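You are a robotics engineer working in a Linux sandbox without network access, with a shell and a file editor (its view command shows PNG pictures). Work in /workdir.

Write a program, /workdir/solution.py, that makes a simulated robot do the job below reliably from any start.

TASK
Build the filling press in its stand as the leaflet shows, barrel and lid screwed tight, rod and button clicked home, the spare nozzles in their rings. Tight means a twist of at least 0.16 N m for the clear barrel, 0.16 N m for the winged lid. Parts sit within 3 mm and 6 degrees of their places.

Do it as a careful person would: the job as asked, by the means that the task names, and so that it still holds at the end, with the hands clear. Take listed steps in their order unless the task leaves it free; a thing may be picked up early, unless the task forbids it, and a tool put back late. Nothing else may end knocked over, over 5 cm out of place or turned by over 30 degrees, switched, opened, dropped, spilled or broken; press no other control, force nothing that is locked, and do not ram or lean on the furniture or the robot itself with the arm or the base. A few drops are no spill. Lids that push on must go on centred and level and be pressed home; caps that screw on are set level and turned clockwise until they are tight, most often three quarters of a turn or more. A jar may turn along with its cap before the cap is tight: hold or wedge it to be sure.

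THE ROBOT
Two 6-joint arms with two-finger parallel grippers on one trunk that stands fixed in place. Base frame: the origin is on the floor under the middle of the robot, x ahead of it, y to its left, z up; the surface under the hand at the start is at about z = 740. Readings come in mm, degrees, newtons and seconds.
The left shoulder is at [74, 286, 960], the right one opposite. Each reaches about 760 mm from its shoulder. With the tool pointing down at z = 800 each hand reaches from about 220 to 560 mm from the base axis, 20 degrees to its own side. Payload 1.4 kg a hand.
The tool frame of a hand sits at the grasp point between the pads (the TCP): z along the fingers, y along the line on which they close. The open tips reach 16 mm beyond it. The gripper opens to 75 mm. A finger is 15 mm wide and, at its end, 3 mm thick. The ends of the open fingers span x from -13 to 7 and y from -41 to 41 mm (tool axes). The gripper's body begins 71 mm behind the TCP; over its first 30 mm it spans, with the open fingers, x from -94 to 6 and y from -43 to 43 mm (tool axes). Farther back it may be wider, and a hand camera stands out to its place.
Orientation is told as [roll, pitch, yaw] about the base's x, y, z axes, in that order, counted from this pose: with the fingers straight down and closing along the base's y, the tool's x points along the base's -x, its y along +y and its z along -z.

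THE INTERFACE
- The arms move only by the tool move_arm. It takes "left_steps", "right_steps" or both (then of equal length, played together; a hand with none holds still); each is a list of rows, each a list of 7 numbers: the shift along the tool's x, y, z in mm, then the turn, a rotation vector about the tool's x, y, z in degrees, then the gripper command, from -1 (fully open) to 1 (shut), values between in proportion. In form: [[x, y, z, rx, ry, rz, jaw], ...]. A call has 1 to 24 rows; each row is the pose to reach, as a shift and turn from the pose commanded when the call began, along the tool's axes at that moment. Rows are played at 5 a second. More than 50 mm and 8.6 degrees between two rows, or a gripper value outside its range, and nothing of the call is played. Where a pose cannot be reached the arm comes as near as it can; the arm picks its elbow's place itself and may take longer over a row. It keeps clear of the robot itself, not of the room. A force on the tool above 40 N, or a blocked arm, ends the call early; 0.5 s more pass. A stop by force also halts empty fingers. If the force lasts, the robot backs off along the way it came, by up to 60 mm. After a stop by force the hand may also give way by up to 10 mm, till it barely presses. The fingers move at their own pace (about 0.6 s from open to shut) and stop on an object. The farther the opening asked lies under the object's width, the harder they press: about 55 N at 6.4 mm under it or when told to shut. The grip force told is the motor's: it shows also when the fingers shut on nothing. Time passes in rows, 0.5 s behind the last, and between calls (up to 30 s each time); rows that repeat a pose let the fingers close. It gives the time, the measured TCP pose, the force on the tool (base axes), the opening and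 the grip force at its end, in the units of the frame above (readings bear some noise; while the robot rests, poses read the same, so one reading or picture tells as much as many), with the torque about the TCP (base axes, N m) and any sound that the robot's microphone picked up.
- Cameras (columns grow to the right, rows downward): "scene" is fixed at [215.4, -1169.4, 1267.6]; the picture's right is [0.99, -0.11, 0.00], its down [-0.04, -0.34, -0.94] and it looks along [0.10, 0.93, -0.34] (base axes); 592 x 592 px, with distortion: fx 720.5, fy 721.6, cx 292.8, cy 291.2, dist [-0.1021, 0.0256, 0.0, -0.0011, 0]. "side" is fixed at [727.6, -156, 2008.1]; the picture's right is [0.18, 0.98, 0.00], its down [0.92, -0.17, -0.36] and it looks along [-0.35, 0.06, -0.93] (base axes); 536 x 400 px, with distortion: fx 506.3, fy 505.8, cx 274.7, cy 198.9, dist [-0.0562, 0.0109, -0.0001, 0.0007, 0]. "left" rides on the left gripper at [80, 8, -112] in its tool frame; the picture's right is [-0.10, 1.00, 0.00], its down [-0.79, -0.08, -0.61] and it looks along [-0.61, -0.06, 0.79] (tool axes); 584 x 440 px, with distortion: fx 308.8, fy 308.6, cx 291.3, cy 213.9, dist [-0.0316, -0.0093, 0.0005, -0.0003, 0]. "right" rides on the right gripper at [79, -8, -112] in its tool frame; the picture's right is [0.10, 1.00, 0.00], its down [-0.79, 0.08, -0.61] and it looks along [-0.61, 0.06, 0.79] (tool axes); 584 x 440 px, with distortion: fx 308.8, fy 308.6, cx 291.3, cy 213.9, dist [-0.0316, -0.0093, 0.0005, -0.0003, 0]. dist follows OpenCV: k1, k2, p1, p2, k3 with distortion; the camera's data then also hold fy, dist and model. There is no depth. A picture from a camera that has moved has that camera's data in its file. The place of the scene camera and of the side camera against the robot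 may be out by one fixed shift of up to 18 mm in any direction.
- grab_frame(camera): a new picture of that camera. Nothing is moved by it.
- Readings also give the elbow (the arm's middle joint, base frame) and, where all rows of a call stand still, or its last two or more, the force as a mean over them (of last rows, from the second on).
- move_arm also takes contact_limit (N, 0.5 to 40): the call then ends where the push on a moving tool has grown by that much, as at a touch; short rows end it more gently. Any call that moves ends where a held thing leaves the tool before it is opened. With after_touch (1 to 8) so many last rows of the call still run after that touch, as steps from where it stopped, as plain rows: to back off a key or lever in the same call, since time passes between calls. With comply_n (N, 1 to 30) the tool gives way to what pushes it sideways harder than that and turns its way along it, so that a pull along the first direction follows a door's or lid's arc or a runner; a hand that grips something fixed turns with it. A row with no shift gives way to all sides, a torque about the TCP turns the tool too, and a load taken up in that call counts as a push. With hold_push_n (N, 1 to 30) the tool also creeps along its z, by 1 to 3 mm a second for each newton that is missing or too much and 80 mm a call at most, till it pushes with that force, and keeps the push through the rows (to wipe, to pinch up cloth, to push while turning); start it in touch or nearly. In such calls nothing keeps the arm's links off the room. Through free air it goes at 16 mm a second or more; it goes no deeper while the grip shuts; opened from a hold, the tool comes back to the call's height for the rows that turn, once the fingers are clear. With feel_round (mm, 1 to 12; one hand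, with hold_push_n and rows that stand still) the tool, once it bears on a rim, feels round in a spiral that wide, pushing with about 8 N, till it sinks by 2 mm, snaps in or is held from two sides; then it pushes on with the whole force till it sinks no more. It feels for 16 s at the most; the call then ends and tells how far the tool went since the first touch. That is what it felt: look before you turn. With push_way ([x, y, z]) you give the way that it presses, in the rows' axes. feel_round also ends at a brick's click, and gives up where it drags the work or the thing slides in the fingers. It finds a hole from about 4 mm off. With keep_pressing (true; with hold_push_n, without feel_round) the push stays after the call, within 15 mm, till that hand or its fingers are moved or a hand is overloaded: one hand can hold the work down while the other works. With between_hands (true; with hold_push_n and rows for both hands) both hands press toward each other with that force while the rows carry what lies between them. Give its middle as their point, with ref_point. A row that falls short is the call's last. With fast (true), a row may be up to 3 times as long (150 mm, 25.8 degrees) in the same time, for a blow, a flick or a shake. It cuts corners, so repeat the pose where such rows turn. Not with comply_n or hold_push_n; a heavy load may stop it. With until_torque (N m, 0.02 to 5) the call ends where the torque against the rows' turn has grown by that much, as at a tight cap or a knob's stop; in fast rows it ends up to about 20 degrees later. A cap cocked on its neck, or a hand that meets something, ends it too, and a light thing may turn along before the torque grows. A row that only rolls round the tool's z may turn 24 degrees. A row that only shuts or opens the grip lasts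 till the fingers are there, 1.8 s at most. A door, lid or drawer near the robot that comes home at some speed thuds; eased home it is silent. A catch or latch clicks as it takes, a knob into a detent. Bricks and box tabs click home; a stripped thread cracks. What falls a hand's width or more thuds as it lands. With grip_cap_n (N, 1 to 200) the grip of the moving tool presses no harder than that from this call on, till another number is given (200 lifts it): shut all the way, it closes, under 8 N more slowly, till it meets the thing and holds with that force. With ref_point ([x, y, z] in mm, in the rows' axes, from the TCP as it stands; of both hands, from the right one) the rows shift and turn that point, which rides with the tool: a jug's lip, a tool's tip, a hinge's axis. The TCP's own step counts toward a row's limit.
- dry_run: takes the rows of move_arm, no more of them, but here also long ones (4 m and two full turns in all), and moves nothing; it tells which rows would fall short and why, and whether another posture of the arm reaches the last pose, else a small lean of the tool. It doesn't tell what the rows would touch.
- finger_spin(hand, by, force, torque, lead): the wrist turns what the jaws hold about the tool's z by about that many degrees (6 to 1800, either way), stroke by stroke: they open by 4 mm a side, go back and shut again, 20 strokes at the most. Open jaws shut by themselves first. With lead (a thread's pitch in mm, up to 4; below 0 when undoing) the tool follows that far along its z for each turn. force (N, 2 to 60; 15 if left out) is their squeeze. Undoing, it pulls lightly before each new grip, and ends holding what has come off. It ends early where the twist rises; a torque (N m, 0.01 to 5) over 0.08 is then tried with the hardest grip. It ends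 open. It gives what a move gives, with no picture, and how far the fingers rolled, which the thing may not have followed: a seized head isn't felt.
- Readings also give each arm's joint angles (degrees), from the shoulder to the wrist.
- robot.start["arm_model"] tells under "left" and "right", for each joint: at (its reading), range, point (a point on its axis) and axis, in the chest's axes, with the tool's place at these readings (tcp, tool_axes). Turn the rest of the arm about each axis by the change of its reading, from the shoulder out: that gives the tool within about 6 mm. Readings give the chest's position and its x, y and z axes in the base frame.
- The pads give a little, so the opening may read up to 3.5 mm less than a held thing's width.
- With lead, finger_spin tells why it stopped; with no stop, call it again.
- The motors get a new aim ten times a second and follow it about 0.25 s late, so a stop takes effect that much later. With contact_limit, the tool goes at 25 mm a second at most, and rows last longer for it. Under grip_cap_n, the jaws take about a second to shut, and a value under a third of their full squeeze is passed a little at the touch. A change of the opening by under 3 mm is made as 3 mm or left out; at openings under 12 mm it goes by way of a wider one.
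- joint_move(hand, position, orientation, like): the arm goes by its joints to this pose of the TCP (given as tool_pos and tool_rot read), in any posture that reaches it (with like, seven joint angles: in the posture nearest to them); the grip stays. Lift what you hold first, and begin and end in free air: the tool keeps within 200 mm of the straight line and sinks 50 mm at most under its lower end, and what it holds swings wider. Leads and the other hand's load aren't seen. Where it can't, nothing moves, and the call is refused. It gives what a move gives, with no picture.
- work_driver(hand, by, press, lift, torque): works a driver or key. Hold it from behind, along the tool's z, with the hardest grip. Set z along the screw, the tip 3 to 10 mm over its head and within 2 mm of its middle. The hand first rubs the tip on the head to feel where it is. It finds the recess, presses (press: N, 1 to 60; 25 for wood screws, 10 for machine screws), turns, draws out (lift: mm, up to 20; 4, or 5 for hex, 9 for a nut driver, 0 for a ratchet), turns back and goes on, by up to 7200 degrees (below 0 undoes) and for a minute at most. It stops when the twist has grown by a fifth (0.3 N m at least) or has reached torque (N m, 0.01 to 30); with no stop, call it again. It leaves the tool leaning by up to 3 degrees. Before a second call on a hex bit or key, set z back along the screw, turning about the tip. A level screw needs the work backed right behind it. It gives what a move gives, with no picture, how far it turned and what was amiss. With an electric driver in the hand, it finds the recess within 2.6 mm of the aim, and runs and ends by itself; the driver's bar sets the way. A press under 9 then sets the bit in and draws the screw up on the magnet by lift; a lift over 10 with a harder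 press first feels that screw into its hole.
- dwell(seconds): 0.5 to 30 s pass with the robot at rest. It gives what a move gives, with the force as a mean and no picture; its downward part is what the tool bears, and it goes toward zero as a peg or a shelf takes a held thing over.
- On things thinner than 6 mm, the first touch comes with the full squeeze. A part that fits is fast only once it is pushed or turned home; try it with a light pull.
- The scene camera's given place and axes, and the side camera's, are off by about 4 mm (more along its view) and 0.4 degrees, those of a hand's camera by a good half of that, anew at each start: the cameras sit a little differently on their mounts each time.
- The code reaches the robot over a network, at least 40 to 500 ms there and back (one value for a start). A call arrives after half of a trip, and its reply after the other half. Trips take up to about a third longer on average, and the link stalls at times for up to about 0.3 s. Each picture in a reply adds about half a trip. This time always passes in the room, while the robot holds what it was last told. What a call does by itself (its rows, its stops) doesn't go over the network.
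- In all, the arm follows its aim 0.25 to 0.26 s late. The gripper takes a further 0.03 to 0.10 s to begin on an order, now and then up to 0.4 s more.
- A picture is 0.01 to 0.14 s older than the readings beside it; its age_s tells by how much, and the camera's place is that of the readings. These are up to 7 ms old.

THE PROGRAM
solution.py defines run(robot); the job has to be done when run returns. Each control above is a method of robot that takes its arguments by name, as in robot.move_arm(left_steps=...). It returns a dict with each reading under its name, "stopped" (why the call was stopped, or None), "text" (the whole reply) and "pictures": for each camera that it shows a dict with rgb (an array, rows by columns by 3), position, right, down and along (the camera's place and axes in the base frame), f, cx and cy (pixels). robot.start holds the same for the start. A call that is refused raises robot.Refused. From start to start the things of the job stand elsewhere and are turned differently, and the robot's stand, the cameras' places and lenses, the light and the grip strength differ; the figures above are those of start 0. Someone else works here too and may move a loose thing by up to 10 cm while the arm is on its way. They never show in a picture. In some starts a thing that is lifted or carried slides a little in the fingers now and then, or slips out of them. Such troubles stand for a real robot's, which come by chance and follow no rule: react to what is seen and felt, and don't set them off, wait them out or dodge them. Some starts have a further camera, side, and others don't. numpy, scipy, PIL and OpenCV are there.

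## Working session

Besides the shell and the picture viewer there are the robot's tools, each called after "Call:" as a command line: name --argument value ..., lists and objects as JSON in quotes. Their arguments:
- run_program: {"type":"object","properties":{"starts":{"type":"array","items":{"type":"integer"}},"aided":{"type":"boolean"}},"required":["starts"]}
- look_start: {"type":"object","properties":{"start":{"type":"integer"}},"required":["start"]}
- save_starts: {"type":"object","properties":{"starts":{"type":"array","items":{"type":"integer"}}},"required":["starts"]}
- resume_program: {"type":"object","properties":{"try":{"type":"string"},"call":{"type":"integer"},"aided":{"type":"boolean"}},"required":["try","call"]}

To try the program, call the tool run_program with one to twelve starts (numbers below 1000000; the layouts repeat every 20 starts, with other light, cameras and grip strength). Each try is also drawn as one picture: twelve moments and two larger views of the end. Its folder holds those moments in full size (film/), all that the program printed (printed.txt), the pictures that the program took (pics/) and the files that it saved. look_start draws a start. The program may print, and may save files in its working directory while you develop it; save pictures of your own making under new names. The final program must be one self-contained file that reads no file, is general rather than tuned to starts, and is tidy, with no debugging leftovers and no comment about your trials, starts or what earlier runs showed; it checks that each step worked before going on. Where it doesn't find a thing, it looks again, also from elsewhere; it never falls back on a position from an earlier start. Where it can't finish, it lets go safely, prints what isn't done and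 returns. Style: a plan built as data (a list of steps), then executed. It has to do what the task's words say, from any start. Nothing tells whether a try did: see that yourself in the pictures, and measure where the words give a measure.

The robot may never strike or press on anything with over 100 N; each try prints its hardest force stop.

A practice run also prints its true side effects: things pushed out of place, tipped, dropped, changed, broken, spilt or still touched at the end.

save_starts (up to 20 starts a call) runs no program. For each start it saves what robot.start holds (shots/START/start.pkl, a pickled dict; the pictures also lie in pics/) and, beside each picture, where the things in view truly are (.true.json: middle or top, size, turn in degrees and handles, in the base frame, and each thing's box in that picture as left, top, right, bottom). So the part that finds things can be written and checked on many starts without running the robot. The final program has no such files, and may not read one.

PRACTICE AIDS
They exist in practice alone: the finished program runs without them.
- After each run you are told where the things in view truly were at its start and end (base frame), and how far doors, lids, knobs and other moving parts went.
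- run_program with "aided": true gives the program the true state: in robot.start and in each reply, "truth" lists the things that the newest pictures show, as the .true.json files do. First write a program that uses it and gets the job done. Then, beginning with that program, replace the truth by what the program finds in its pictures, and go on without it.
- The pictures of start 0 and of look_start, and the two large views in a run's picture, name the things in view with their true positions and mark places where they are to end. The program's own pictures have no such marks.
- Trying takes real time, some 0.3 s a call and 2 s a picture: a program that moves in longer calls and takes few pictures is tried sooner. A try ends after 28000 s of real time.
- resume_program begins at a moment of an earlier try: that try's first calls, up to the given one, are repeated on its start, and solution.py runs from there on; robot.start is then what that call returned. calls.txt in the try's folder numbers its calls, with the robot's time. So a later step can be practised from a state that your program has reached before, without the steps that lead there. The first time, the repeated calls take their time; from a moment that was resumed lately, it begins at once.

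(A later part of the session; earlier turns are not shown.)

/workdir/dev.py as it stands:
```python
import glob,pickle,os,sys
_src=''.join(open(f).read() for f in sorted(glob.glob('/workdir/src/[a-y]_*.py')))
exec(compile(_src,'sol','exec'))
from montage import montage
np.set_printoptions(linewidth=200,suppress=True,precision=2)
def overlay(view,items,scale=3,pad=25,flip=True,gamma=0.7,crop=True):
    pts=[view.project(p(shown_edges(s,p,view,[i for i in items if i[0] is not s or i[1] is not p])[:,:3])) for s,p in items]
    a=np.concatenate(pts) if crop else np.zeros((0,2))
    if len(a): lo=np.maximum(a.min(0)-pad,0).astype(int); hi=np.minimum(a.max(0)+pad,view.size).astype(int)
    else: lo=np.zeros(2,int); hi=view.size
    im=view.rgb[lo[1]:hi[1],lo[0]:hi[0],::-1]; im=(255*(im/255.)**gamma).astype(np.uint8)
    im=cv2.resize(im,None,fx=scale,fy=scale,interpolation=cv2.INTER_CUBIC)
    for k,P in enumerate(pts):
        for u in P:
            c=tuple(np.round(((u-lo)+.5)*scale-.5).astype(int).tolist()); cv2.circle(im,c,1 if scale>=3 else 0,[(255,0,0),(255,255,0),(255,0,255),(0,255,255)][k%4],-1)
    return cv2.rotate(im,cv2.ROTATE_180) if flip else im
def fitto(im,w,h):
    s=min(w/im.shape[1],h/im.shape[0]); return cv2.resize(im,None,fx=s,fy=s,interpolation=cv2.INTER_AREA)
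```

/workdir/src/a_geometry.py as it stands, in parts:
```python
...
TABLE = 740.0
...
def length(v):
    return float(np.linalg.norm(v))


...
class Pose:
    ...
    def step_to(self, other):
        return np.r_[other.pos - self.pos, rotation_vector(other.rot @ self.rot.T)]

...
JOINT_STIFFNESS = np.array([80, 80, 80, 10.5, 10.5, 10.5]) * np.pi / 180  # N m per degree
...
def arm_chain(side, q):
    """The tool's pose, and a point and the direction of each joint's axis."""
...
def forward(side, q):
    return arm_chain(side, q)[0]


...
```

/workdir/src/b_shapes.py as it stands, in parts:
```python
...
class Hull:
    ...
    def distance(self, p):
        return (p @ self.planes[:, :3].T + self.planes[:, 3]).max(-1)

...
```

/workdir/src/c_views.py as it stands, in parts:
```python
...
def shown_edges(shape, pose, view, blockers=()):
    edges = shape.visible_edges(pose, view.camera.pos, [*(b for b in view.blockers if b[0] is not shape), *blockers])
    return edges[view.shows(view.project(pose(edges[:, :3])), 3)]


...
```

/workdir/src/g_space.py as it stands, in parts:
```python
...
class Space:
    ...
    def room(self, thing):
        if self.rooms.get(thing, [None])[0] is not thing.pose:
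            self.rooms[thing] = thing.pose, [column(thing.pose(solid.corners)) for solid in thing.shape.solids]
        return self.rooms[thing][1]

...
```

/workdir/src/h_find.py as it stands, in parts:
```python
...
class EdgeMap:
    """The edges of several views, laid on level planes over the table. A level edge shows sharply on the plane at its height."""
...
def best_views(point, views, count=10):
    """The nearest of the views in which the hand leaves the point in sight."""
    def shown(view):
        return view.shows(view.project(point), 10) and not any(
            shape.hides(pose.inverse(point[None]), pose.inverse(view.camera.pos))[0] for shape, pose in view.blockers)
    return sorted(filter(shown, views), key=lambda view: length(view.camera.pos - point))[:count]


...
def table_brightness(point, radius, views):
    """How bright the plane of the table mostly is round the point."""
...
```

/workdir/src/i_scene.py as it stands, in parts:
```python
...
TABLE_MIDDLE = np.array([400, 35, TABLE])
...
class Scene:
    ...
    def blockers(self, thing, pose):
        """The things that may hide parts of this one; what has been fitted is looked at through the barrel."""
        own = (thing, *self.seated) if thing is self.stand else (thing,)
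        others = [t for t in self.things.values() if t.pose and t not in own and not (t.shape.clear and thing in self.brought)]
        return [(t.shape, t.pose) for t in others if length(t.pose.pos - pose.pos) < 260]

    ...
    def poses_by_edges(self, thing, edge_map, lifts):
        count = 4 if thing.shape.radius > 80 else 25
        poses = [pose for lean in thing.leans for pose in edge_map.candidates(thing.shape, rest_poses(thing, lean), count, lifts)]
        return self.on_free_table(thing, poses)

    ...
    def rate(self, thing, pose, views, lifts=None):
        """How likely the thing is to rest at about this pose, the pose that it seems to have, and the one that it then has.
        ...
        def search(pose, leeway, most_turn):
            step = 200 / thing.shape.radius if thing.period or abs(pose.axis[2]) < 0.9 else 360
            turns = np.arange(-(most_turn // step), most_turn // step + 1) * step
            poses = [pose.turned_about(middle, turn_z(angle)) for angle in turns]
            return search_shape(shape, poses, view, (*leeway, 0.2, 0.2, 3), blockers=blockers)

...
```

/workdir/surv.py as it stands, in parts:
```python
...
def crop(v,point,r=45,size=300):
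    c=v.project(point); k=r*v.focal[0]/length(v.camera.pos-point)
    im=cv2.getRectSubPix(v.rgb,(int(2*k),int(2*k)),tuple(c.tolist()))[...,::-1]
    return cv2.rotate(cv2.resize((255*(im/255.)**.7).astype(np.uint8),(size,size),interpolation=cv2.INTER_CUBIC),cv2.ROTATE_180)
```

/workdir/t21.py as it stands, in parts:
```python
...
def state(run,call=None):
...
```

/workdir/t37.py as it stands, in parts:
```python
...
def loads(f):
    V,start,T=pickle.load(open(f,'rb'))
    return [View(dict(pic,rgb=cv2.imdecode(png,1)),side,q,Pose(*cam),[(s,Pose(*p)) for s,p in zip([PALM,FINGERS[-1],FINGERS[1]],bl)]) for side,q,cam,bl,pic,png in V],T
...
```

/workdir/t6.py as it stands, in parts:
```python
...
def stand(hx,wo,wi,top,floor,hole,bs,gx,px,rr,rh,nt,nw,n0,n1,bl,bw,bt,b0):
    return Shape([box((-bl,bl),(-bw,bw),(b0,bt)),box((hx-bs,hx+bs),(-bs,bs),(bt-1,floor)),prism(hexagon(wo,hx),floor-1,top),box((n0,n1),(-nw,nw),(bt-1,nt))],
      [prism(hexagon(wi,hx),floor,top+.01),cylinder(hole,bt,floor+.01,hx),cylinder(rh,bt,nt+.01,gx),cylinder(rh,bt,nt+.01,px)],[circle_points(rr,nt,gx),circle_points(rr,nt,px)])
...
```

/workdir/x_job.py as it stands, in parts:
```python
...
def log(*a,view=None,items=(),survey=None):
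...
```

```bash
cd /workdir && cat src/c_views.py; sed -n 578,590p runs/072_start164/calls.txt
```

```text
# ---------------------------------------------------------------- pictures and fitting shapes to them

class View:
    """A hand camera's picture with the readings beside it; blockers are the shapes known to stand in its way."""

    def __init__(self, picture, side, q, camera, blockers):
        self.side, self.q, self.camera, self.blockers = side, q, camera, blockers
        self.jitter = np.zeros(6)  # what the joints were off in this picture alone
        self.rgb = np.ascontiguousarray(picture["rgb"])
        self.size = np.array(self.rgb.shape[1::-1])
        self.focal = np.array([picture["f"], picture.get("fy", picture["f"])], float)
        self.middle = np.array([picture["cx"], picture["cy"]], float)
        self.lens = np.array(picture.get("dist", np.zeros(5)), float)
        self.tone = cv2.GaussianBlur(self.rgb.astype(np.float32), (0, 0), 0.7)
        gx, gy = (cv2.Sobel(self.tone, cv2.CV_32F, *d, scale=1 / 8) for d in ((1, 0), (0, 1)))
        xx, yy, xy = (gx * gx).sum(2), (gy * gy).sum(2), (gx * gy).sum(2)
        light = cv2.GaussianBlur(self.tone.mean(2), (0, 0), 4) + 60
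        self.grain = light * max(float(np.percentile(np.sqrt(xx + yy) / light, 35)), 0.003)
        self.lines = cv2.GaussianBlur(np.dstack([xx - yy, 2 * xy]) / (xx + yy + (4 * self.grain) ** 2)[..., None], (0, 0), 0.8)

    def move_to(self, camera):
        """Takes a better estimate of where the camera was."""
        self.blockers = [(shape, camera * self.camera.inverse * pose) for shape, pose in self.blockers]
        self.camera = camera

    def forget_picture(self):
        self.rgb = self.tone = self.grain = self.lines = None

    def uncovered(self):
        """A mask of the pixels that the hand does not cover."""
        mask = np.ones(self.rgb.shape[:2], np.uint8)
        for shape, pose in self.blockers:
            for solid in shape.solids:
                cv2.fillConvexPoly(mask, cv2.convexHull(self.project(pose(solid.corners)).astype(np.int32)), 0)
        mask[int(self.size[1] * 0.7):] = 0
        return cv2.erode(mask, np.ones((13, 13)))

    def project(self, points):
        """Pixels of points in the base frame; those behind the camera land far outside the picture."""
        p = self.camera.inverse(points)
        depth = np.maximum(p[..., 2], 1e-3)
        x, y = p[..., 0] / depth, p[..., 1] / depth
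        k1, k2, p1, p2, k3 = self.lens
        r2 = np.minimum(x * x + y * y, 2.0)
        gain = 1 + r2 * (k1 + r2 * (k2 + r2 * k3))
        xc, yc = np.clip(x, -2, 2), np.clip(y, -2, 2)
        bent = np.stack([x * gain + 2 * p1 * xc * yc + p2 * (r2 + 2 * xc * xc),
                         y * gain + 2 * p2 * xc * yc + p1 * (r2 + 2 * yc * yc)], -1)
        return np.clip(bent * self.focal + self.middle, -1e4, 1e4)

    def straightened(self, pixels):
        """Pixels as the slopes of their rays in the camera's frame."""
        matrix = np.array([[self.focal[0], 0, self.middle[0]], [0, self.focal[1], self.middle[1]], [0, 0, 1]])
        return cv2.undistortPoints(np.array(pixels, float).reshape(-1, 1, 2), matrix, self.lens).reshape(-1, 2)

    def rays(self, pixels):
        slopes = self.straightened(pixels)
        return unit(np.c_[slopes, np.ones(len(slopes))]) @ self.camera.rot.T

    def shows(self, pixels, border=2):
        return ((pixels >= border) & (pixels <= self.size - 1 - border)).all(-1)

    def sample(self, image, pixels):
        """Values of the image at an array of pixels (rows by columns by 2)."""
        return cv2.remap(image, pixels.astype(np.float32), None, cv2.INTER_LINEAR, borderMode=cv2.BORDER_REPLICATE)

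    def trace(self, edges, pose):
        """Where edges lie in the picture, and their normals there."""
        pixels = self.project(pose(edges[:, :3]))
        along = unit(self.project(pose(edges[:, :3] + 0.2 * edges[:, 3:])) - pixels)
        return pixels, along[:, ::-1] * [1, -1]

    def contrast(self, pixels, normals, offsets):
        """How sharply the colour changes along each normal at each offset, in units of the grain."""
        points = pixels[:, None] + normals[:, None] * offsets[None, :, None]
        across, along = 0.75 * normals[:, None], normals[:, None, ::-1] * [1, -1]
        change = sum(self.sample(self.tone, points + across + k * along) -
                     self.sample(self.tone, points - across + k * along) for k in (-1.2, 0, 1.2))
        return np.linalg.norm(change, axis=2) / (4.5 * self.sample(self.grain, pixels[:, None]))

    def nearest_edges(self, pixels, normals, reach):
        """The offset of the likeliest edge along each normal, and a weight that is 0 where there is none."""
        offsets = np.arange(-np.ceil(reach) - 1, np.ceil(reach) + 1.01, 0.5)
        strength = self.contrast(pixels, normals, offsets)
        left, mid, right = strength[:, :-2], strength[:, 1:-1], strength[:, 2:]
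        merit = np.where((mid >= left) & (mid > right) & (mid > 1.8), mid / (mid + 6), 0)
        best = (merit * np.exp(-(offsets[1:-1] / reach) ** 2)).argmax(1)
        rows = np.arange(len(best))
        a, b, c = left[rows, best], mid[rows, best], right[rows, best]
        offset = offsets[1:-1][best] + 0.25 * np.clip((c - a) / np.maximum(2 * b - a - c, 1e-6), -1, 1)
        return offset, np.minimum(merit[rows, best] * 2, 1)


@dataclass
class Fit:
    pose: Pose
    match: float = 0.0       # share of the visible edges that were found in the pictures
    count: int = 0           # number of visible edge points
    information: np.ndarray = None  # inverse covariance of the pose, from the pictures alone


def shown_edges(shape, pose, view, blockers=()):
    edges = shape.visible_edges(pose, view.camera.pos, [*(b for b in view.blockers if b[0] is not shape), *blockers])
    return edges[view.shows(view.project(pose(edges[:, :3])), 3)]


def shift_scores(shape, pose, view, shifts, blockers=(), most=200):
    """For each shift of the shape, how well its edges line up with those of the picture (up to 1)."""
    edges = shown_edges(shape, pose, view, blockers)
    if len(edges) < 8:
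        return np.zeros(len(shifts))
    edges = edges[np.linspace(0, len(edges) - 1, min(most, len(edges))).astype(int)]
    nx, ny = view.trace(edges, pose)[1].T
    lines = view.sample(view.lines, view.project(pose(edges[:, :3]) + shifts[:, None]))
    return (lines[..., 0] * (nx * nx - ny * ny) + lines[..., 1] * 2 * nx * ny).mean(1)


def grid(radius, step):
    """Points of a level square grid within the radius."""
    steps = np.arange(-np.floor(radius / step), np.floor(radius / step) + 1) * step
    points = np.stack(np.meshgrid(steps, steps, [0]), -1).reshape(-1, 3)
    return points[np.linalg.norm(points, axis=1) <= radius + step / 2]


def fit_shape(shape, pose, views, leeway, axes=np.eye(3), blockers=(), reach=4.0):
    """Moves the shape onto the edges in the views.

    leeway tells how far it may lie from the pose along and about the given axes.
    """
    prior, frame = pose, block_diag(axes, axes)
    stiffness = frame @ np.diag(1 / np.square(leeway)) @ frame.T
    fit, shown = Fit(pose), []
    for k, radius in enumerate(np.r_[np.geomspace(reach, 1.5, 5), 1.5, 1.5]):
        if k in (0, 3):
            shown = [(view, shown_edges(shape, pose, view, blockers)) for view in views]
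            shown = [(view, edges) for view, edges in shown if len(edges) >= 8]
        if not shown:
            return Fit(pose)
        normal, slope, found = stiffness.copy(), stiffness @ pose.step_to(prior), []
        for view, edges in shown:
            pixels, normals = view.trace(edges, pose)
            offset, weight = view.nearest_edges(pixels, normals, radius)
            found.append((weight > 0) & (abs(offset) < 1.0))
            points = pose(edges[:, :3])
            pull = np.stack([((view.project(points + 0.1 * axis) - pixels) * normals).sum(1) * 10 for axis in (X, Y, Z)], 1)
            rows = np.c_[pull, np.radians(np.cross(points - pose.pos, pull))]
            weight = weight / (1 + (offset / (0.4 * radius)) ** 2) / max(1.0, len(edges) / 200)
            normal += rows.T @ (rows * weight[:, None])
            slope += rows.T @ (offset * weight)
        pose = pose.moved(np.linalg.solve(normal, slope))
        found = np.concatenate(found)
        fit = Fit(pose, float(found.mean()), len(found), normal - stiffness)
    return fit


def search_shape(shape, poses, view, leeway, axes=np.eye(3), blockers=()):
    """Slides each of the poses across the picture by up to three times the leeway, and fits the one that lines up best."""
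    spread = axes @ np.diag(np.square(leeway[:3])) @ axes.T
    edges = shown_edges(shape, poses[len(poses) // 2], view, blockers)
    sight = poses[len(poses) // 2](edges[:, :3].mean(0) if len(edges) else shape.centre) - view.camera.pos
    across = np.linalg.svd(sight[None])[2][1:]
    slides = grid(3 * max(leeway[:3]), 1.2 * length(sight) / view.focal[0])[:, :2]
    shifts = slides @ np.linalg.solve(across @ spread @ across.T, across @ spread)
    unlikely = (shifts @ np.linalg.inv(spread) * shifts).sum(1) / 9
    shifts, unlikely = shifts[unlikely <= 1], unlikely[unlikely <= 1]
    best, score = poses[0], -np.inf
    for pose in poses:
        scores = shift_scores(shape, pose, view, shifts, blockers) - 0.06 * unlikely
        if scores.max() > score:
            best, score = pose.shifted(shifts[scores.argmax()]), scores.max()
    return fit_shape(shape, best, [view], leeway, axes, blockers, reach=2.5)


578 1000.4 s grab_frame
579 1002.6 s move_arm
580 1003.7 s move_arm
581 1005.2 s move_arm
582 1006.3 s move_arm
583 1007.5 s move_arm
584 1008.9 s move_arm
585 1010.2 s move_arm
586 1011.5 s move_arm
587 1012.6 s move_arm
588 1013.9 s move_arm
589 1016.2 s move_arm
590 1017.2 s joint_move
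```

```bash
cd /workdir && cat > t80.py <<'E'
from t21 import *
j=state('072_start164',586)
V,_,T=loads('072_start164',610)
t=j.things['piston']; j.brightness=table_brightness(TABLE_MIDDLE,120,V)
em=EdgeMap(V)
ims=[]
for p in j.poses_by_edges(t,em,(-1,0,1)):
    m,seen,pose=j.rate(t,p,V,(-1,0,1))
    if m>0.6:
        near=best_views(p(t.shape.centre),V,8); bl=j.blockers(t,p)
        print(round(m,2),p(t.shape.centre),seen(t.shape.centre),[len(shown_edges(t.shape,seen,v,bl)) for v in near],[round(h.distance(p(t.shape.centre)*[1,1,0]+Z*TABLE),1) for h in j.space.room(j.stand)])
        for v in near[:3]: ims.append(crop(v,seen(t.shape.centre),60))
print(j.stand.pose.pos,j.stand.pose.yaw,len(j.space.leaflets))
while len(ims)%3: ims.append(ims[0]*0)
cv2.imwrite('v/s.png',np.vstack([np.hstack(ims[i:i+3]) for i in range(0,len(ims),3)]))
E
python3 t80.py; grep -n "class Hull" -A45 src/b_shapes.py | grep -n "def distance" -A8
```

```text
0.84 [508.   198.   751.35] [508.41 197.27 751.22] [263, 266, 268, 269, 266, 270] [np.float64(107.3), np.float64(118.0), np.float64(154.3), np.float64(139.9), np.float64(149.9)]
0.6 [702.   -14.   754.35] [706.23 -13.98 748.79] [16, 42, 58, 20] [np.float64(13.1), np.float64(58.5), np.float64(67.0), np.float64(37.8), np.float64(52.8)]
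0.91 [706.    38.   754.35] [695.93  36.17 750.23] [0, 22, 3, 0, 0] [np.float64(13.0), np.float64(23.7), np.float64(40.9), np.float64(37.7), np.float64(52.7)]
0.65 [704.    38.   748.35] [705.51  40.96 751.03] [42, 44, 38, 0, 0] [np.float64(11.0), np.float64(21.7), np.float64(39.3), np.float64(35.7), np.float64(50.7)]
[647.61  31.86 740.  ] -94.42706715608327 1
12:78-    def distance(self, p):
13-79-        return (p @ self.planes[:, :3].T + self.planes[:, 3]).max(-1)
14-80-
15-81-    def edges(self):
16-82-        hull, lines = self.hull, []
17-83-        for i, neighbours in enumerate(hull.neighbors):
18-84-            for k, j in enumerate(neighbours):
19-85-                if j > i and hull.equations[i, :3] @ hull.equations[j, :3] < 0.99:
20-86-                    lines.append(line_points(*self.corners[np.delete(hull.simplices[i], k)]))
```

```bash
cd /workdir && ls; ls runs | sed 's/_start.*//' | uniq -c | tail -30 | tr '\n' ' '; cat x_four.py; ls x_*
```

```text
bak
dev.py
dry.npy
e47.py
e48.py
e49.py
e50.py
e51.py
e52.py
e53.py
e54.py
e55.py
e56.py
e57.py
e58.py
e59.py
e60.py
e61.py
e62.py
e63.py
e64.py
e65.py
e66.py
ed.py
final.py
kin.py
lay.py
lays.pkl
lg.sh
lib0.py
lib1.py
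lib2.py
log.txt
meas.py
mk.sh
mont.py
montage.py
o1.txt
o1_old.txt
o2.txt
o2_old.txt
pics
runs
sfm.py
shots
showv.py
solution.py
src
start0
surv.py
t1.py
t10.py
t11.py
t12.py
t13.py
t14.py
t15.py
t16.py
t17.py
t18.py
t19.py
t2.py
t20.py
t21.py
t22.py
t23.py
t24.py
t25.py
t26.py
t27.py
t28.py
t29.py
t3.py
t30.py
t31.py
t32.py
t33.py
t34.py
t35.py
t36.py
t37.py
t38.py
t39.py
t4.py
t40.py
t41.py
t42.py
t43.py
t44.py
t45.py
t46.py
t47.py
t48.py
t49.py
t5.py
t50.py
t51.py
t52.py
t53.py
t54.py
t55.py
t56.py
t57.py
t58.py
t59.py
t6.py
t60.py
t61.py
t62.py
t63.py
t64.py
t65.py
t66.py
t67.py
t68.py
t69.py
t7.py
t70.py
t71.py
t72.py
t73.py
t74.py
t75.py
t76.py
t77.py
t78.py
t79.py
t8.py
t80.py
t9.py
v
x_aided.py
x_drop.py
x_drop2.py
x_drop3.py
x_e1.py
x_four.py
x_fric.py
x_job.py
x_resume.py
x_run.py
x_survey.py
      1 043       8 044       1 045       8 046       1 047       1 048       7 049       1 050       1 051       7 052       1 053       1 054       1 055       1 056       1 057       7 058       7 059       6 060       6 061       7 062       1 063       7 064       7 065       6 066       1 067       1 068       7 069       7 070       7 071       4 072 PLAN=PLAN[:4]
x_aided.py
x_drop.py
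x_drop2.py
x_drop3.py
x_e1.py
x_four.py
x_fric.py
x_job.py
x_resume.py
x_run.py
x_survey.py
```

```bash
cd /workdir && cat > t81.py <<'E'
import glob,re
for f in sorted(glob.glob('runs/0[5-7]*_start*/log.txt')):
    step=None; out=[]; tilt=''
    for l in open(f):
        if '=====' in l: step=l.split()[-2:] ; tilt='held'
        m=re.search(r'stroke (\w+) (\d+) ([\d.]+)',l)
        if m: tilt=m.group(1)[0]+m.group(2)
        m=re.search(r'turned (-?\d+) left (-?\d+) \[(.*?)\]',l)
        if m and int(m.group(2))<12 and step[0]=='screw_tight': out.append(f"{step[1][:3]} {tilt} L{m.group(2)} "+' '.join('%d'%round(100*float(x)) for x in m.group(3).split()[-7:]))
    if out: print(f[5:-8],' | '.join(out))
E
python3 t81.py | cut -c1-230 | tail -60
```

```text
050_start25 bar l37 L-65 12 7 14 15 18 23 30
051_start25 bar l37 L-22 34 41 35 37 46 70 82
052_start25 bar l37 L-23 43 52 50 42 42 81 96 | lid l45 L-15 41 38 54 57 50 56 91
052_start26 bar l22 L-15 23 39 39 43 39 68 80 | bar l22 L-16 37 35 37 42 36 78 96 | lid l22 L-13 35 41 41 44 41 55 83
052_start28 bar r0 L-12 17 28 40 44 41 74 89 | lid r0 L-13 22 30 35 34 40 83 91
052_start30 bar l22 L-21 32 36 35 49 42 61 82 | bar l22 L-15 28 35 41 46 42 64 78 | lid l30 L-13 27 40 28 36 39 62 82
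052_start32 bar l15 L-18 37 44 36 63 63 48 72 | lid l22 L-6 14 24 35 43 42 37 40 | lid l22 L-17 38 78 95
052_start35 bar l45 L10 24 13 20 34 19 21 26 | bar l45 L-20 48 50 48 60 47 50 80 | bar r45 L-19 46 46 42 39 41 68 78
052_start64 bar l52 L10 15 22 15 28 20 28 27 | bar l52 L-24 43 55 51 53 55 58 67
058_start36 bar r8 L-12 20 28 34 31 38 80 85 | bar r8 L0 12 13 8 14 26 28 31 | bar r8 L-16 37 40 38 70 72 | lid r8 L-13 20 27 33 38 37 77 85
058_start37 bar l30 L-20 37 39 38 39 50 73 86 | bar l30 L-17 31 35 40 46 41 39 86 | lid l37 L-13 33 35 45 46 50 69 89
058_start38 bar r37 L-16 43 42 38 43 51 60 76 | lid l45 L-14 45 48 46 49 50 79 80
058_start39 bar l15 L-17 32 31 36 38 37 77 82 | bar l22 L-13 32 37 42 42 39 59 84 | lid l22 L-19 31 32 41 49 35 66 79
058_start45 bar l37 L-23 37 44 41 36 39 83 93 | lid l45 L3 24 19 31 25 31 33 44 | lid r52 L-14 31 49 43 52 66 82
058_start55 bar l45 L10 24 28 27 23 29 21 21 | bar l45 L-27 38 43 48 51 53 79 88 | bar r45 L-21 32 40 42 50 60 73 86 | lid l52 L-11 53 49 56 53 45 54 88
058_start84 bar l52 L10 11 22 19 19 20 23 27 | bar l52 L-24 51 46 43 55 52 43 104 | lid l52 L-3 36 32 35 37 43 50 55 | lid l60 L-16 39 51 61 63 87
060_start60 bar r8 L10 6 10 10 13 11 15 18 | bar r8 L-17 33 36 36 37 60 73 77 | lid r8 L-5 7 17 23 27 33 36 36 | lid r8 L-13 46 87
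060_start61 bar l30 L-5 11 24 27 29 45 42 42 | bar l22 L-17 40 61 69 82 | lid r30 L-13 34 43 45 48 48 67 88
060_start63 bar l22 L-17 26 37 41 38 43 49 87 | lid l30 L-15 31 30 49 49 41 74 74
060_start66 bar l22 L-15 30 34 38 40 47 77 67 | bar l22 L-20 33 37 32 48 63 70 83 | lid l22 L-13 37 36 41 43 39 59 81
060_start69 bar l8 L-14 32 34 35 35 55 73 80 | bar l8 L-14 39 40 33 45 62 67 67 | lid l15 L-10 22 32 43 41 41 37 74 | lid l15 L-16 86
061_start70 bar l22 L-21 42 43 50 56 57 64 79 | bar l22 L-16 35 40 42 44 41 76 92 | lid l30 L-11 42 39 39 51 36 69 75
061_start72 bar l15 L-16 36 35 40 40 56 76 73 | lid l22 L10 20 10 11 14 23 31 32 | lid l22 L-16 25 36 40 43 42 84 95
061_start74 bar r30 L-14 20 28 28 38 34 69 74 | bar r30 L-19 38 34 41 34 44 65 72
062_start49 bar l8 L-12 24 27 41 35 36 65 80 | bar l8 L-11 20 33 35 40 37 37 86
062_start50 bar l22 L-18 36 37 38 46 47 76 93 | bar l22 L-22 35 36 39 43 40 77 74 | lid l30 L-5 21 24 38 29 43 47 43 | lid l30 L-15 39 71 75
062_start51 bar l37 L5 21 26 21 21 30 26 30 | bar l37 L-23 26 30 41 36 44 78 79
062_start52 bar l15 L-19 29 35 39 39 55 70 84
062_start54 bar r30 L-19 30 33 38 38 50 68 78
062_start56 bar r8 L-14 26 34 40 42 55 72 79 | bar r8 L-12 25 29 34 35 41 78 88
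062_start57 bar l30 L-21 38 41 43 41 43 79 81 | bar l30 L-22 28 42 45 48 56 77 96 | lid l30 L-15 37 38 47 45 44 84 83
064_start54 bar r30 L-19 25 40 45 36 41 79 94 | lid r30 L-13 26 30 46 43 38 72 84
064_start58 bar r37 L-19 43 33 43 48 52 68 81 | lid l45 L-12 52 45 51 55 53 71 93
064_start59 bar l22 L-16 40 43 40 41 57 77 81 | bar l22 L-14 31 35 39 42 41 59 83
064_start65 bar l37 L-21 32 33 41 46 49 85 98
064_start68 bar r0 L-23 57 47 42 38 62 65 68 | lid r0 L-14 27 34 34 35 54 78 86
064_start73 bar r45 L-18 31 22 47 44 47 47 94
064_start76 bar r8 L-15 28 35 31 35 33 47 46 | bar r8 L-28 44 43 69 77 | bar r8 L-14 27 39 38 33 56 66 74 | lid r8 L-13 26 29 35 35 42 80 99
065_start75 bar l45 L-24 34 49 50 54 54 70 79 | bar l45 L-5 32 25 27 22 33 39 40 | bar l45 L-24 44 40 40 54 62 52 83 | lid l52 L8 23 26 22 10 26 28 40 | lid r45 L-12 37 33 43 52 39 58 87
065_start77 bar l30 L-24 35 35 41 43 48 69 84 | bar l30 L-17 29 37 41 45 49 47 85 | lid l37 L-13 34 38 34 49 45 62 77
065_start79 bar l22 L-20 43 54 59 44 57 69 75 | bar l15 L-19 33 34 39 57 64 58 56 | lid l22 L-13 31 40 46 39 42 74 88
065_start80 bar r8 L-20 38 38 39 41 56 68 75 | lid r8 L-5 11 4 17 23 32 29 35 | lid r8 L-15 32 69 74
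065_start81 bar l30 L-14 25 51 41 38 43 76 90 | lid l30 L-15 42 41 42 41 44 81 92
065_start83 bar l22 L-17 32 35 46 42 54 65 68 | lid l30 L-14 38 38 41 39 35 59 77
072_start124 bar l52 L-5 25 15 25 28 40 29 43 | bar l52 L-29 44 50 47 42 48 67 76 | lid l60 L-11 39 49 44 50 61 60 66
072_start144 bar l52 L-5 21 23 24 20 26 42 35 | bar l52 L-29 59 47 51 50 58 68 80 | lid l60 L3 29 31 22 30 37 38 40 | lid r70 L-58 75 1 2 3 64 57 68
072_start164 bar l52 L-5 25 22 24 18 21 23 24 | bar l52 L-38 40 32 50 48 74 55 69
```

```bash
cd /workdir && cat > t82.py <<'E'
from t21 import *
import re
rows=[]
for f in sorted(glob.glob('runs/0[5-7]*_start*/log.txt')):
    run=f.split('/')[1]; L=open(f).read().split('\n'); blocked=0; tag=''
    for l in L:
        if 'stroke' in l: blocked=0; tag=' '.join(l.split()[2:])
        if '=====' in l: blocked=0; tag='held'
        if 'was blocked' in l: blocked+=1
        m=re.match(r'(\d+)\s+turned (-?\d+) left (-?\d+)',l)
        if m and os.path.exists(f'runs/{run}/st{m.group(1)}.pkl'):
            S=pickle.load(open(f'runs/{run}/st{m.group(1)}.pkl','rb'))
            for s,(aim,op,load) in S['arms'].items():
                if load:
                    _,points,axes=arm_chain(s,aim); t=forward(s,aim)
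                    J=np.cross(axes,t.pos-points)/1000
                    dq=(J@(-8*Z))/JOINT_STIFFNESS
                    st=t.step_to(forward(s,aim+dq))
                    rows.append((length(st[:3]),length(st[3:]),abs(dq).max(),blocked,run,m.group(1),tag,m.group(3),aim[2]))
            blocked=0
rows.sort(reverse=True)
for r in rows[:45]: print('%.1f mm %.1f deg dq %.1f blocked %d %s %s %s L%s elbow %.0f'%r)
print([('%.0f'%r[0],r[3],r[4],r[6]) for r in rows[45:] if r[3]]); print(JOINT_STIFFNESS)
E
python3 t82.py; grep -h "was blocked" runs/0[5-7]*/log.txt | wc -l
```

```text
86.6 mm 13.1 deg dq 7.0 blocked 6 072_start144 955 right 70 3.5 L-58 elbow 48
75.5 mm 12.1 deg dq 6.7 blocked 0 058_start84 839 left 60 3.5 L-16 elbow 84
73.3 mm 11.7 deg dq 6.4 blocked 0 052_start64 893 left 60 3.5 L72 elbow 83
72.9 mm 11.7 deg dq 6.3 blocked 0 052_start64 908 left 60 3.5 L69 elbow 83
71.7 mm 11.6 deg dq 6.0 blocked 0 058_start84 793 left 60 16.5 L70 elbow 74
70.6 mm 11.1 deg dq 5.7 blocked 0 072_start124 543 left 52 70 L-29 elbow 73
70.4 mm 11.1 deg dq 5.7 blocked 0 058_start84 512 left 52 70 L-24 elbow 74
70.0 mm 11.0 deg dq 5.7 blocked 0 072_start144 613 left 52 70 L-29 elbow 75
68.9 mm 10.9 deg dq 5.5 blocked 0 072_start164 518 left 52 70 L-38 elbow 72
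67.3 mm 10.6 deg dq 5.3 blocked 0 052_start64 515 left 52 70 L-24 elbow 74
65.1 mm 10.3 deg dq 4.6 blocked 0 072_start124 811 left 60 3.5 L173 elbow 52
64.7 mm 10.4 deg dq 4.6 blocked 0 072_start144 863 left 60 16.5 L264 elbow 53
64.6 mm 10.3 deg dq 4.6 blocked 0 072_start124 793 left 60 16.5 L263 elbow 51
64.6 mm 10.3 deg dq 4.5 blocked 0 058_start84 764 left 60 16.5 L232 elbow 50
64.6 mm 10.3 deg dq 4.5 blocked 0 058_start84 738 left 60 16.5 L413 elbow 49
64.5 mm 10.3 deg dq 4.6 blocked 0 072_start144 893 left 60 16.5 L97 elbow 52
64.5 mm 10.4 deg dq 4.5 blocked 0 058_start84 711 left 70 16.5 L587 elbow 52
64.4 mm 10.4 deg dq 4.4 blocked 0 072_start124 737 left 70 3.5 L587 elbow 53
64.3 mm 10.2 deg dq 4.8 blocked 0 072_start144 1008 left 52 3.5 L32 elbow 61
64.3 mm 10.2 deg dq 4.4 blocked 0 072_start144 880 left 60 3.5 L187 elbow 51
64.2 mm 10.2 deg dq 4.8 blocked 0 072_start144 1023 left 52 3.5 L29 elbow 60
64.2 mm 10.2 deg dq 4.4 blocked 0 072_start124 777 left 60 3.5 L353 elbow 50
63.9 mm 10.1 deg dq 4.3 blocked 0 072_start124 858 left 60 3.5 L-11 elbow 49
63.9 mm 10.2 deg dq 4.4 blocked 0 072_start144 825 left 60 16.5 L503 elbow 48
63.9 mm 10.1 deg dq 4.3 blocked 0 072_start144 837 left 60 3.5 L412 elbow 50
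63.8 mm 10.1 deg dq 4.3 blocked 0 058_start84 752 left 60 3.5 L320 elbow 47
63.7 mm 10.1 deg dq 4.3 blocked 0 058_start84 779 left 60 3.5 L139 elbow 48
63.6 mm 10.1 deg dq 4.3 blocked 0 058_start84 724 left 60 3.5 L502 elbow 48
63.5 mm 10.0 deg dq 4.2 blocked 0 072_start144 919 left 60 3.5 L3 elbow 46
63.5 mm 9.9 deg dq 4.3 blocked 0 072_start124 312 held L680 elbow 48
63.5 mm 10.0 deg dq 4.4 blocked 0 058_start84 821 left 52 3.5 L-3 elbow 47
63.4 mm 10.1 deg dq 4.4 blocked 0 052_start64 746 left 60 16.5 L611 elbow 53
63.4 mm 10.1 deg dq 4.2 blocked 0 072_start124 824 left 60 16.5 L79 elbow 44
63.4 mm 10.1 deg dq 4.4 blocked 0 052_start64 840 left 60 16.5 L291 elbow 53
63.3 mm 9.9 deg dq 4.3 blocked 0 072_start164 319 held L680 elbow 44
63.1 mm 9.8 deg dq 4.3 blocked 0 072_start124 445 left 52 70 L225 elbow 49
63.0 mm 10.0 deg dq 4.2 blocked 0 072_start124 763 left 60 16.5 L441 elbow 43
63.0 mm 10.0 deg dq 4.1 blocked 0 072_start124 749 left 60 3.5 L531 elbow 42
63.0 mm 9.8 deg dq 4.2 blocked 0 058_start84 423 left 52 70 L240 elbow 50
62.9 mm 9.8 deg dq 4.2 blocked 0 072_start164 409 left 52 70 L300 elbow 50
62.9 mm 9.9 deg dq 4.1 blocked 0 072_start144 850 left 60 3.5 L349 elbow 43
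62.8 mm 9.8 deg dq 4.2 blocked 0 072_start144 415 held L680 elbow 44
62.8 mm 10.0 deg dq 4.4 blocked 1 072_start144 800 left 70 3.5 L582 elbow 39
62.7 mm 9.8 deg dq 4.2 blocked 0 072_start124 406 left 52 70 L300 elbow 50
62.7 mm 9.8 deg dq 4.2 blocked 0 072_start144 520 left 52 70 L225 elbow 50
[('49', 1, '058_start38', 'right 70 3.5')]
[1.4  1.4  1.4  0.18 0.18 0.18]
21
```

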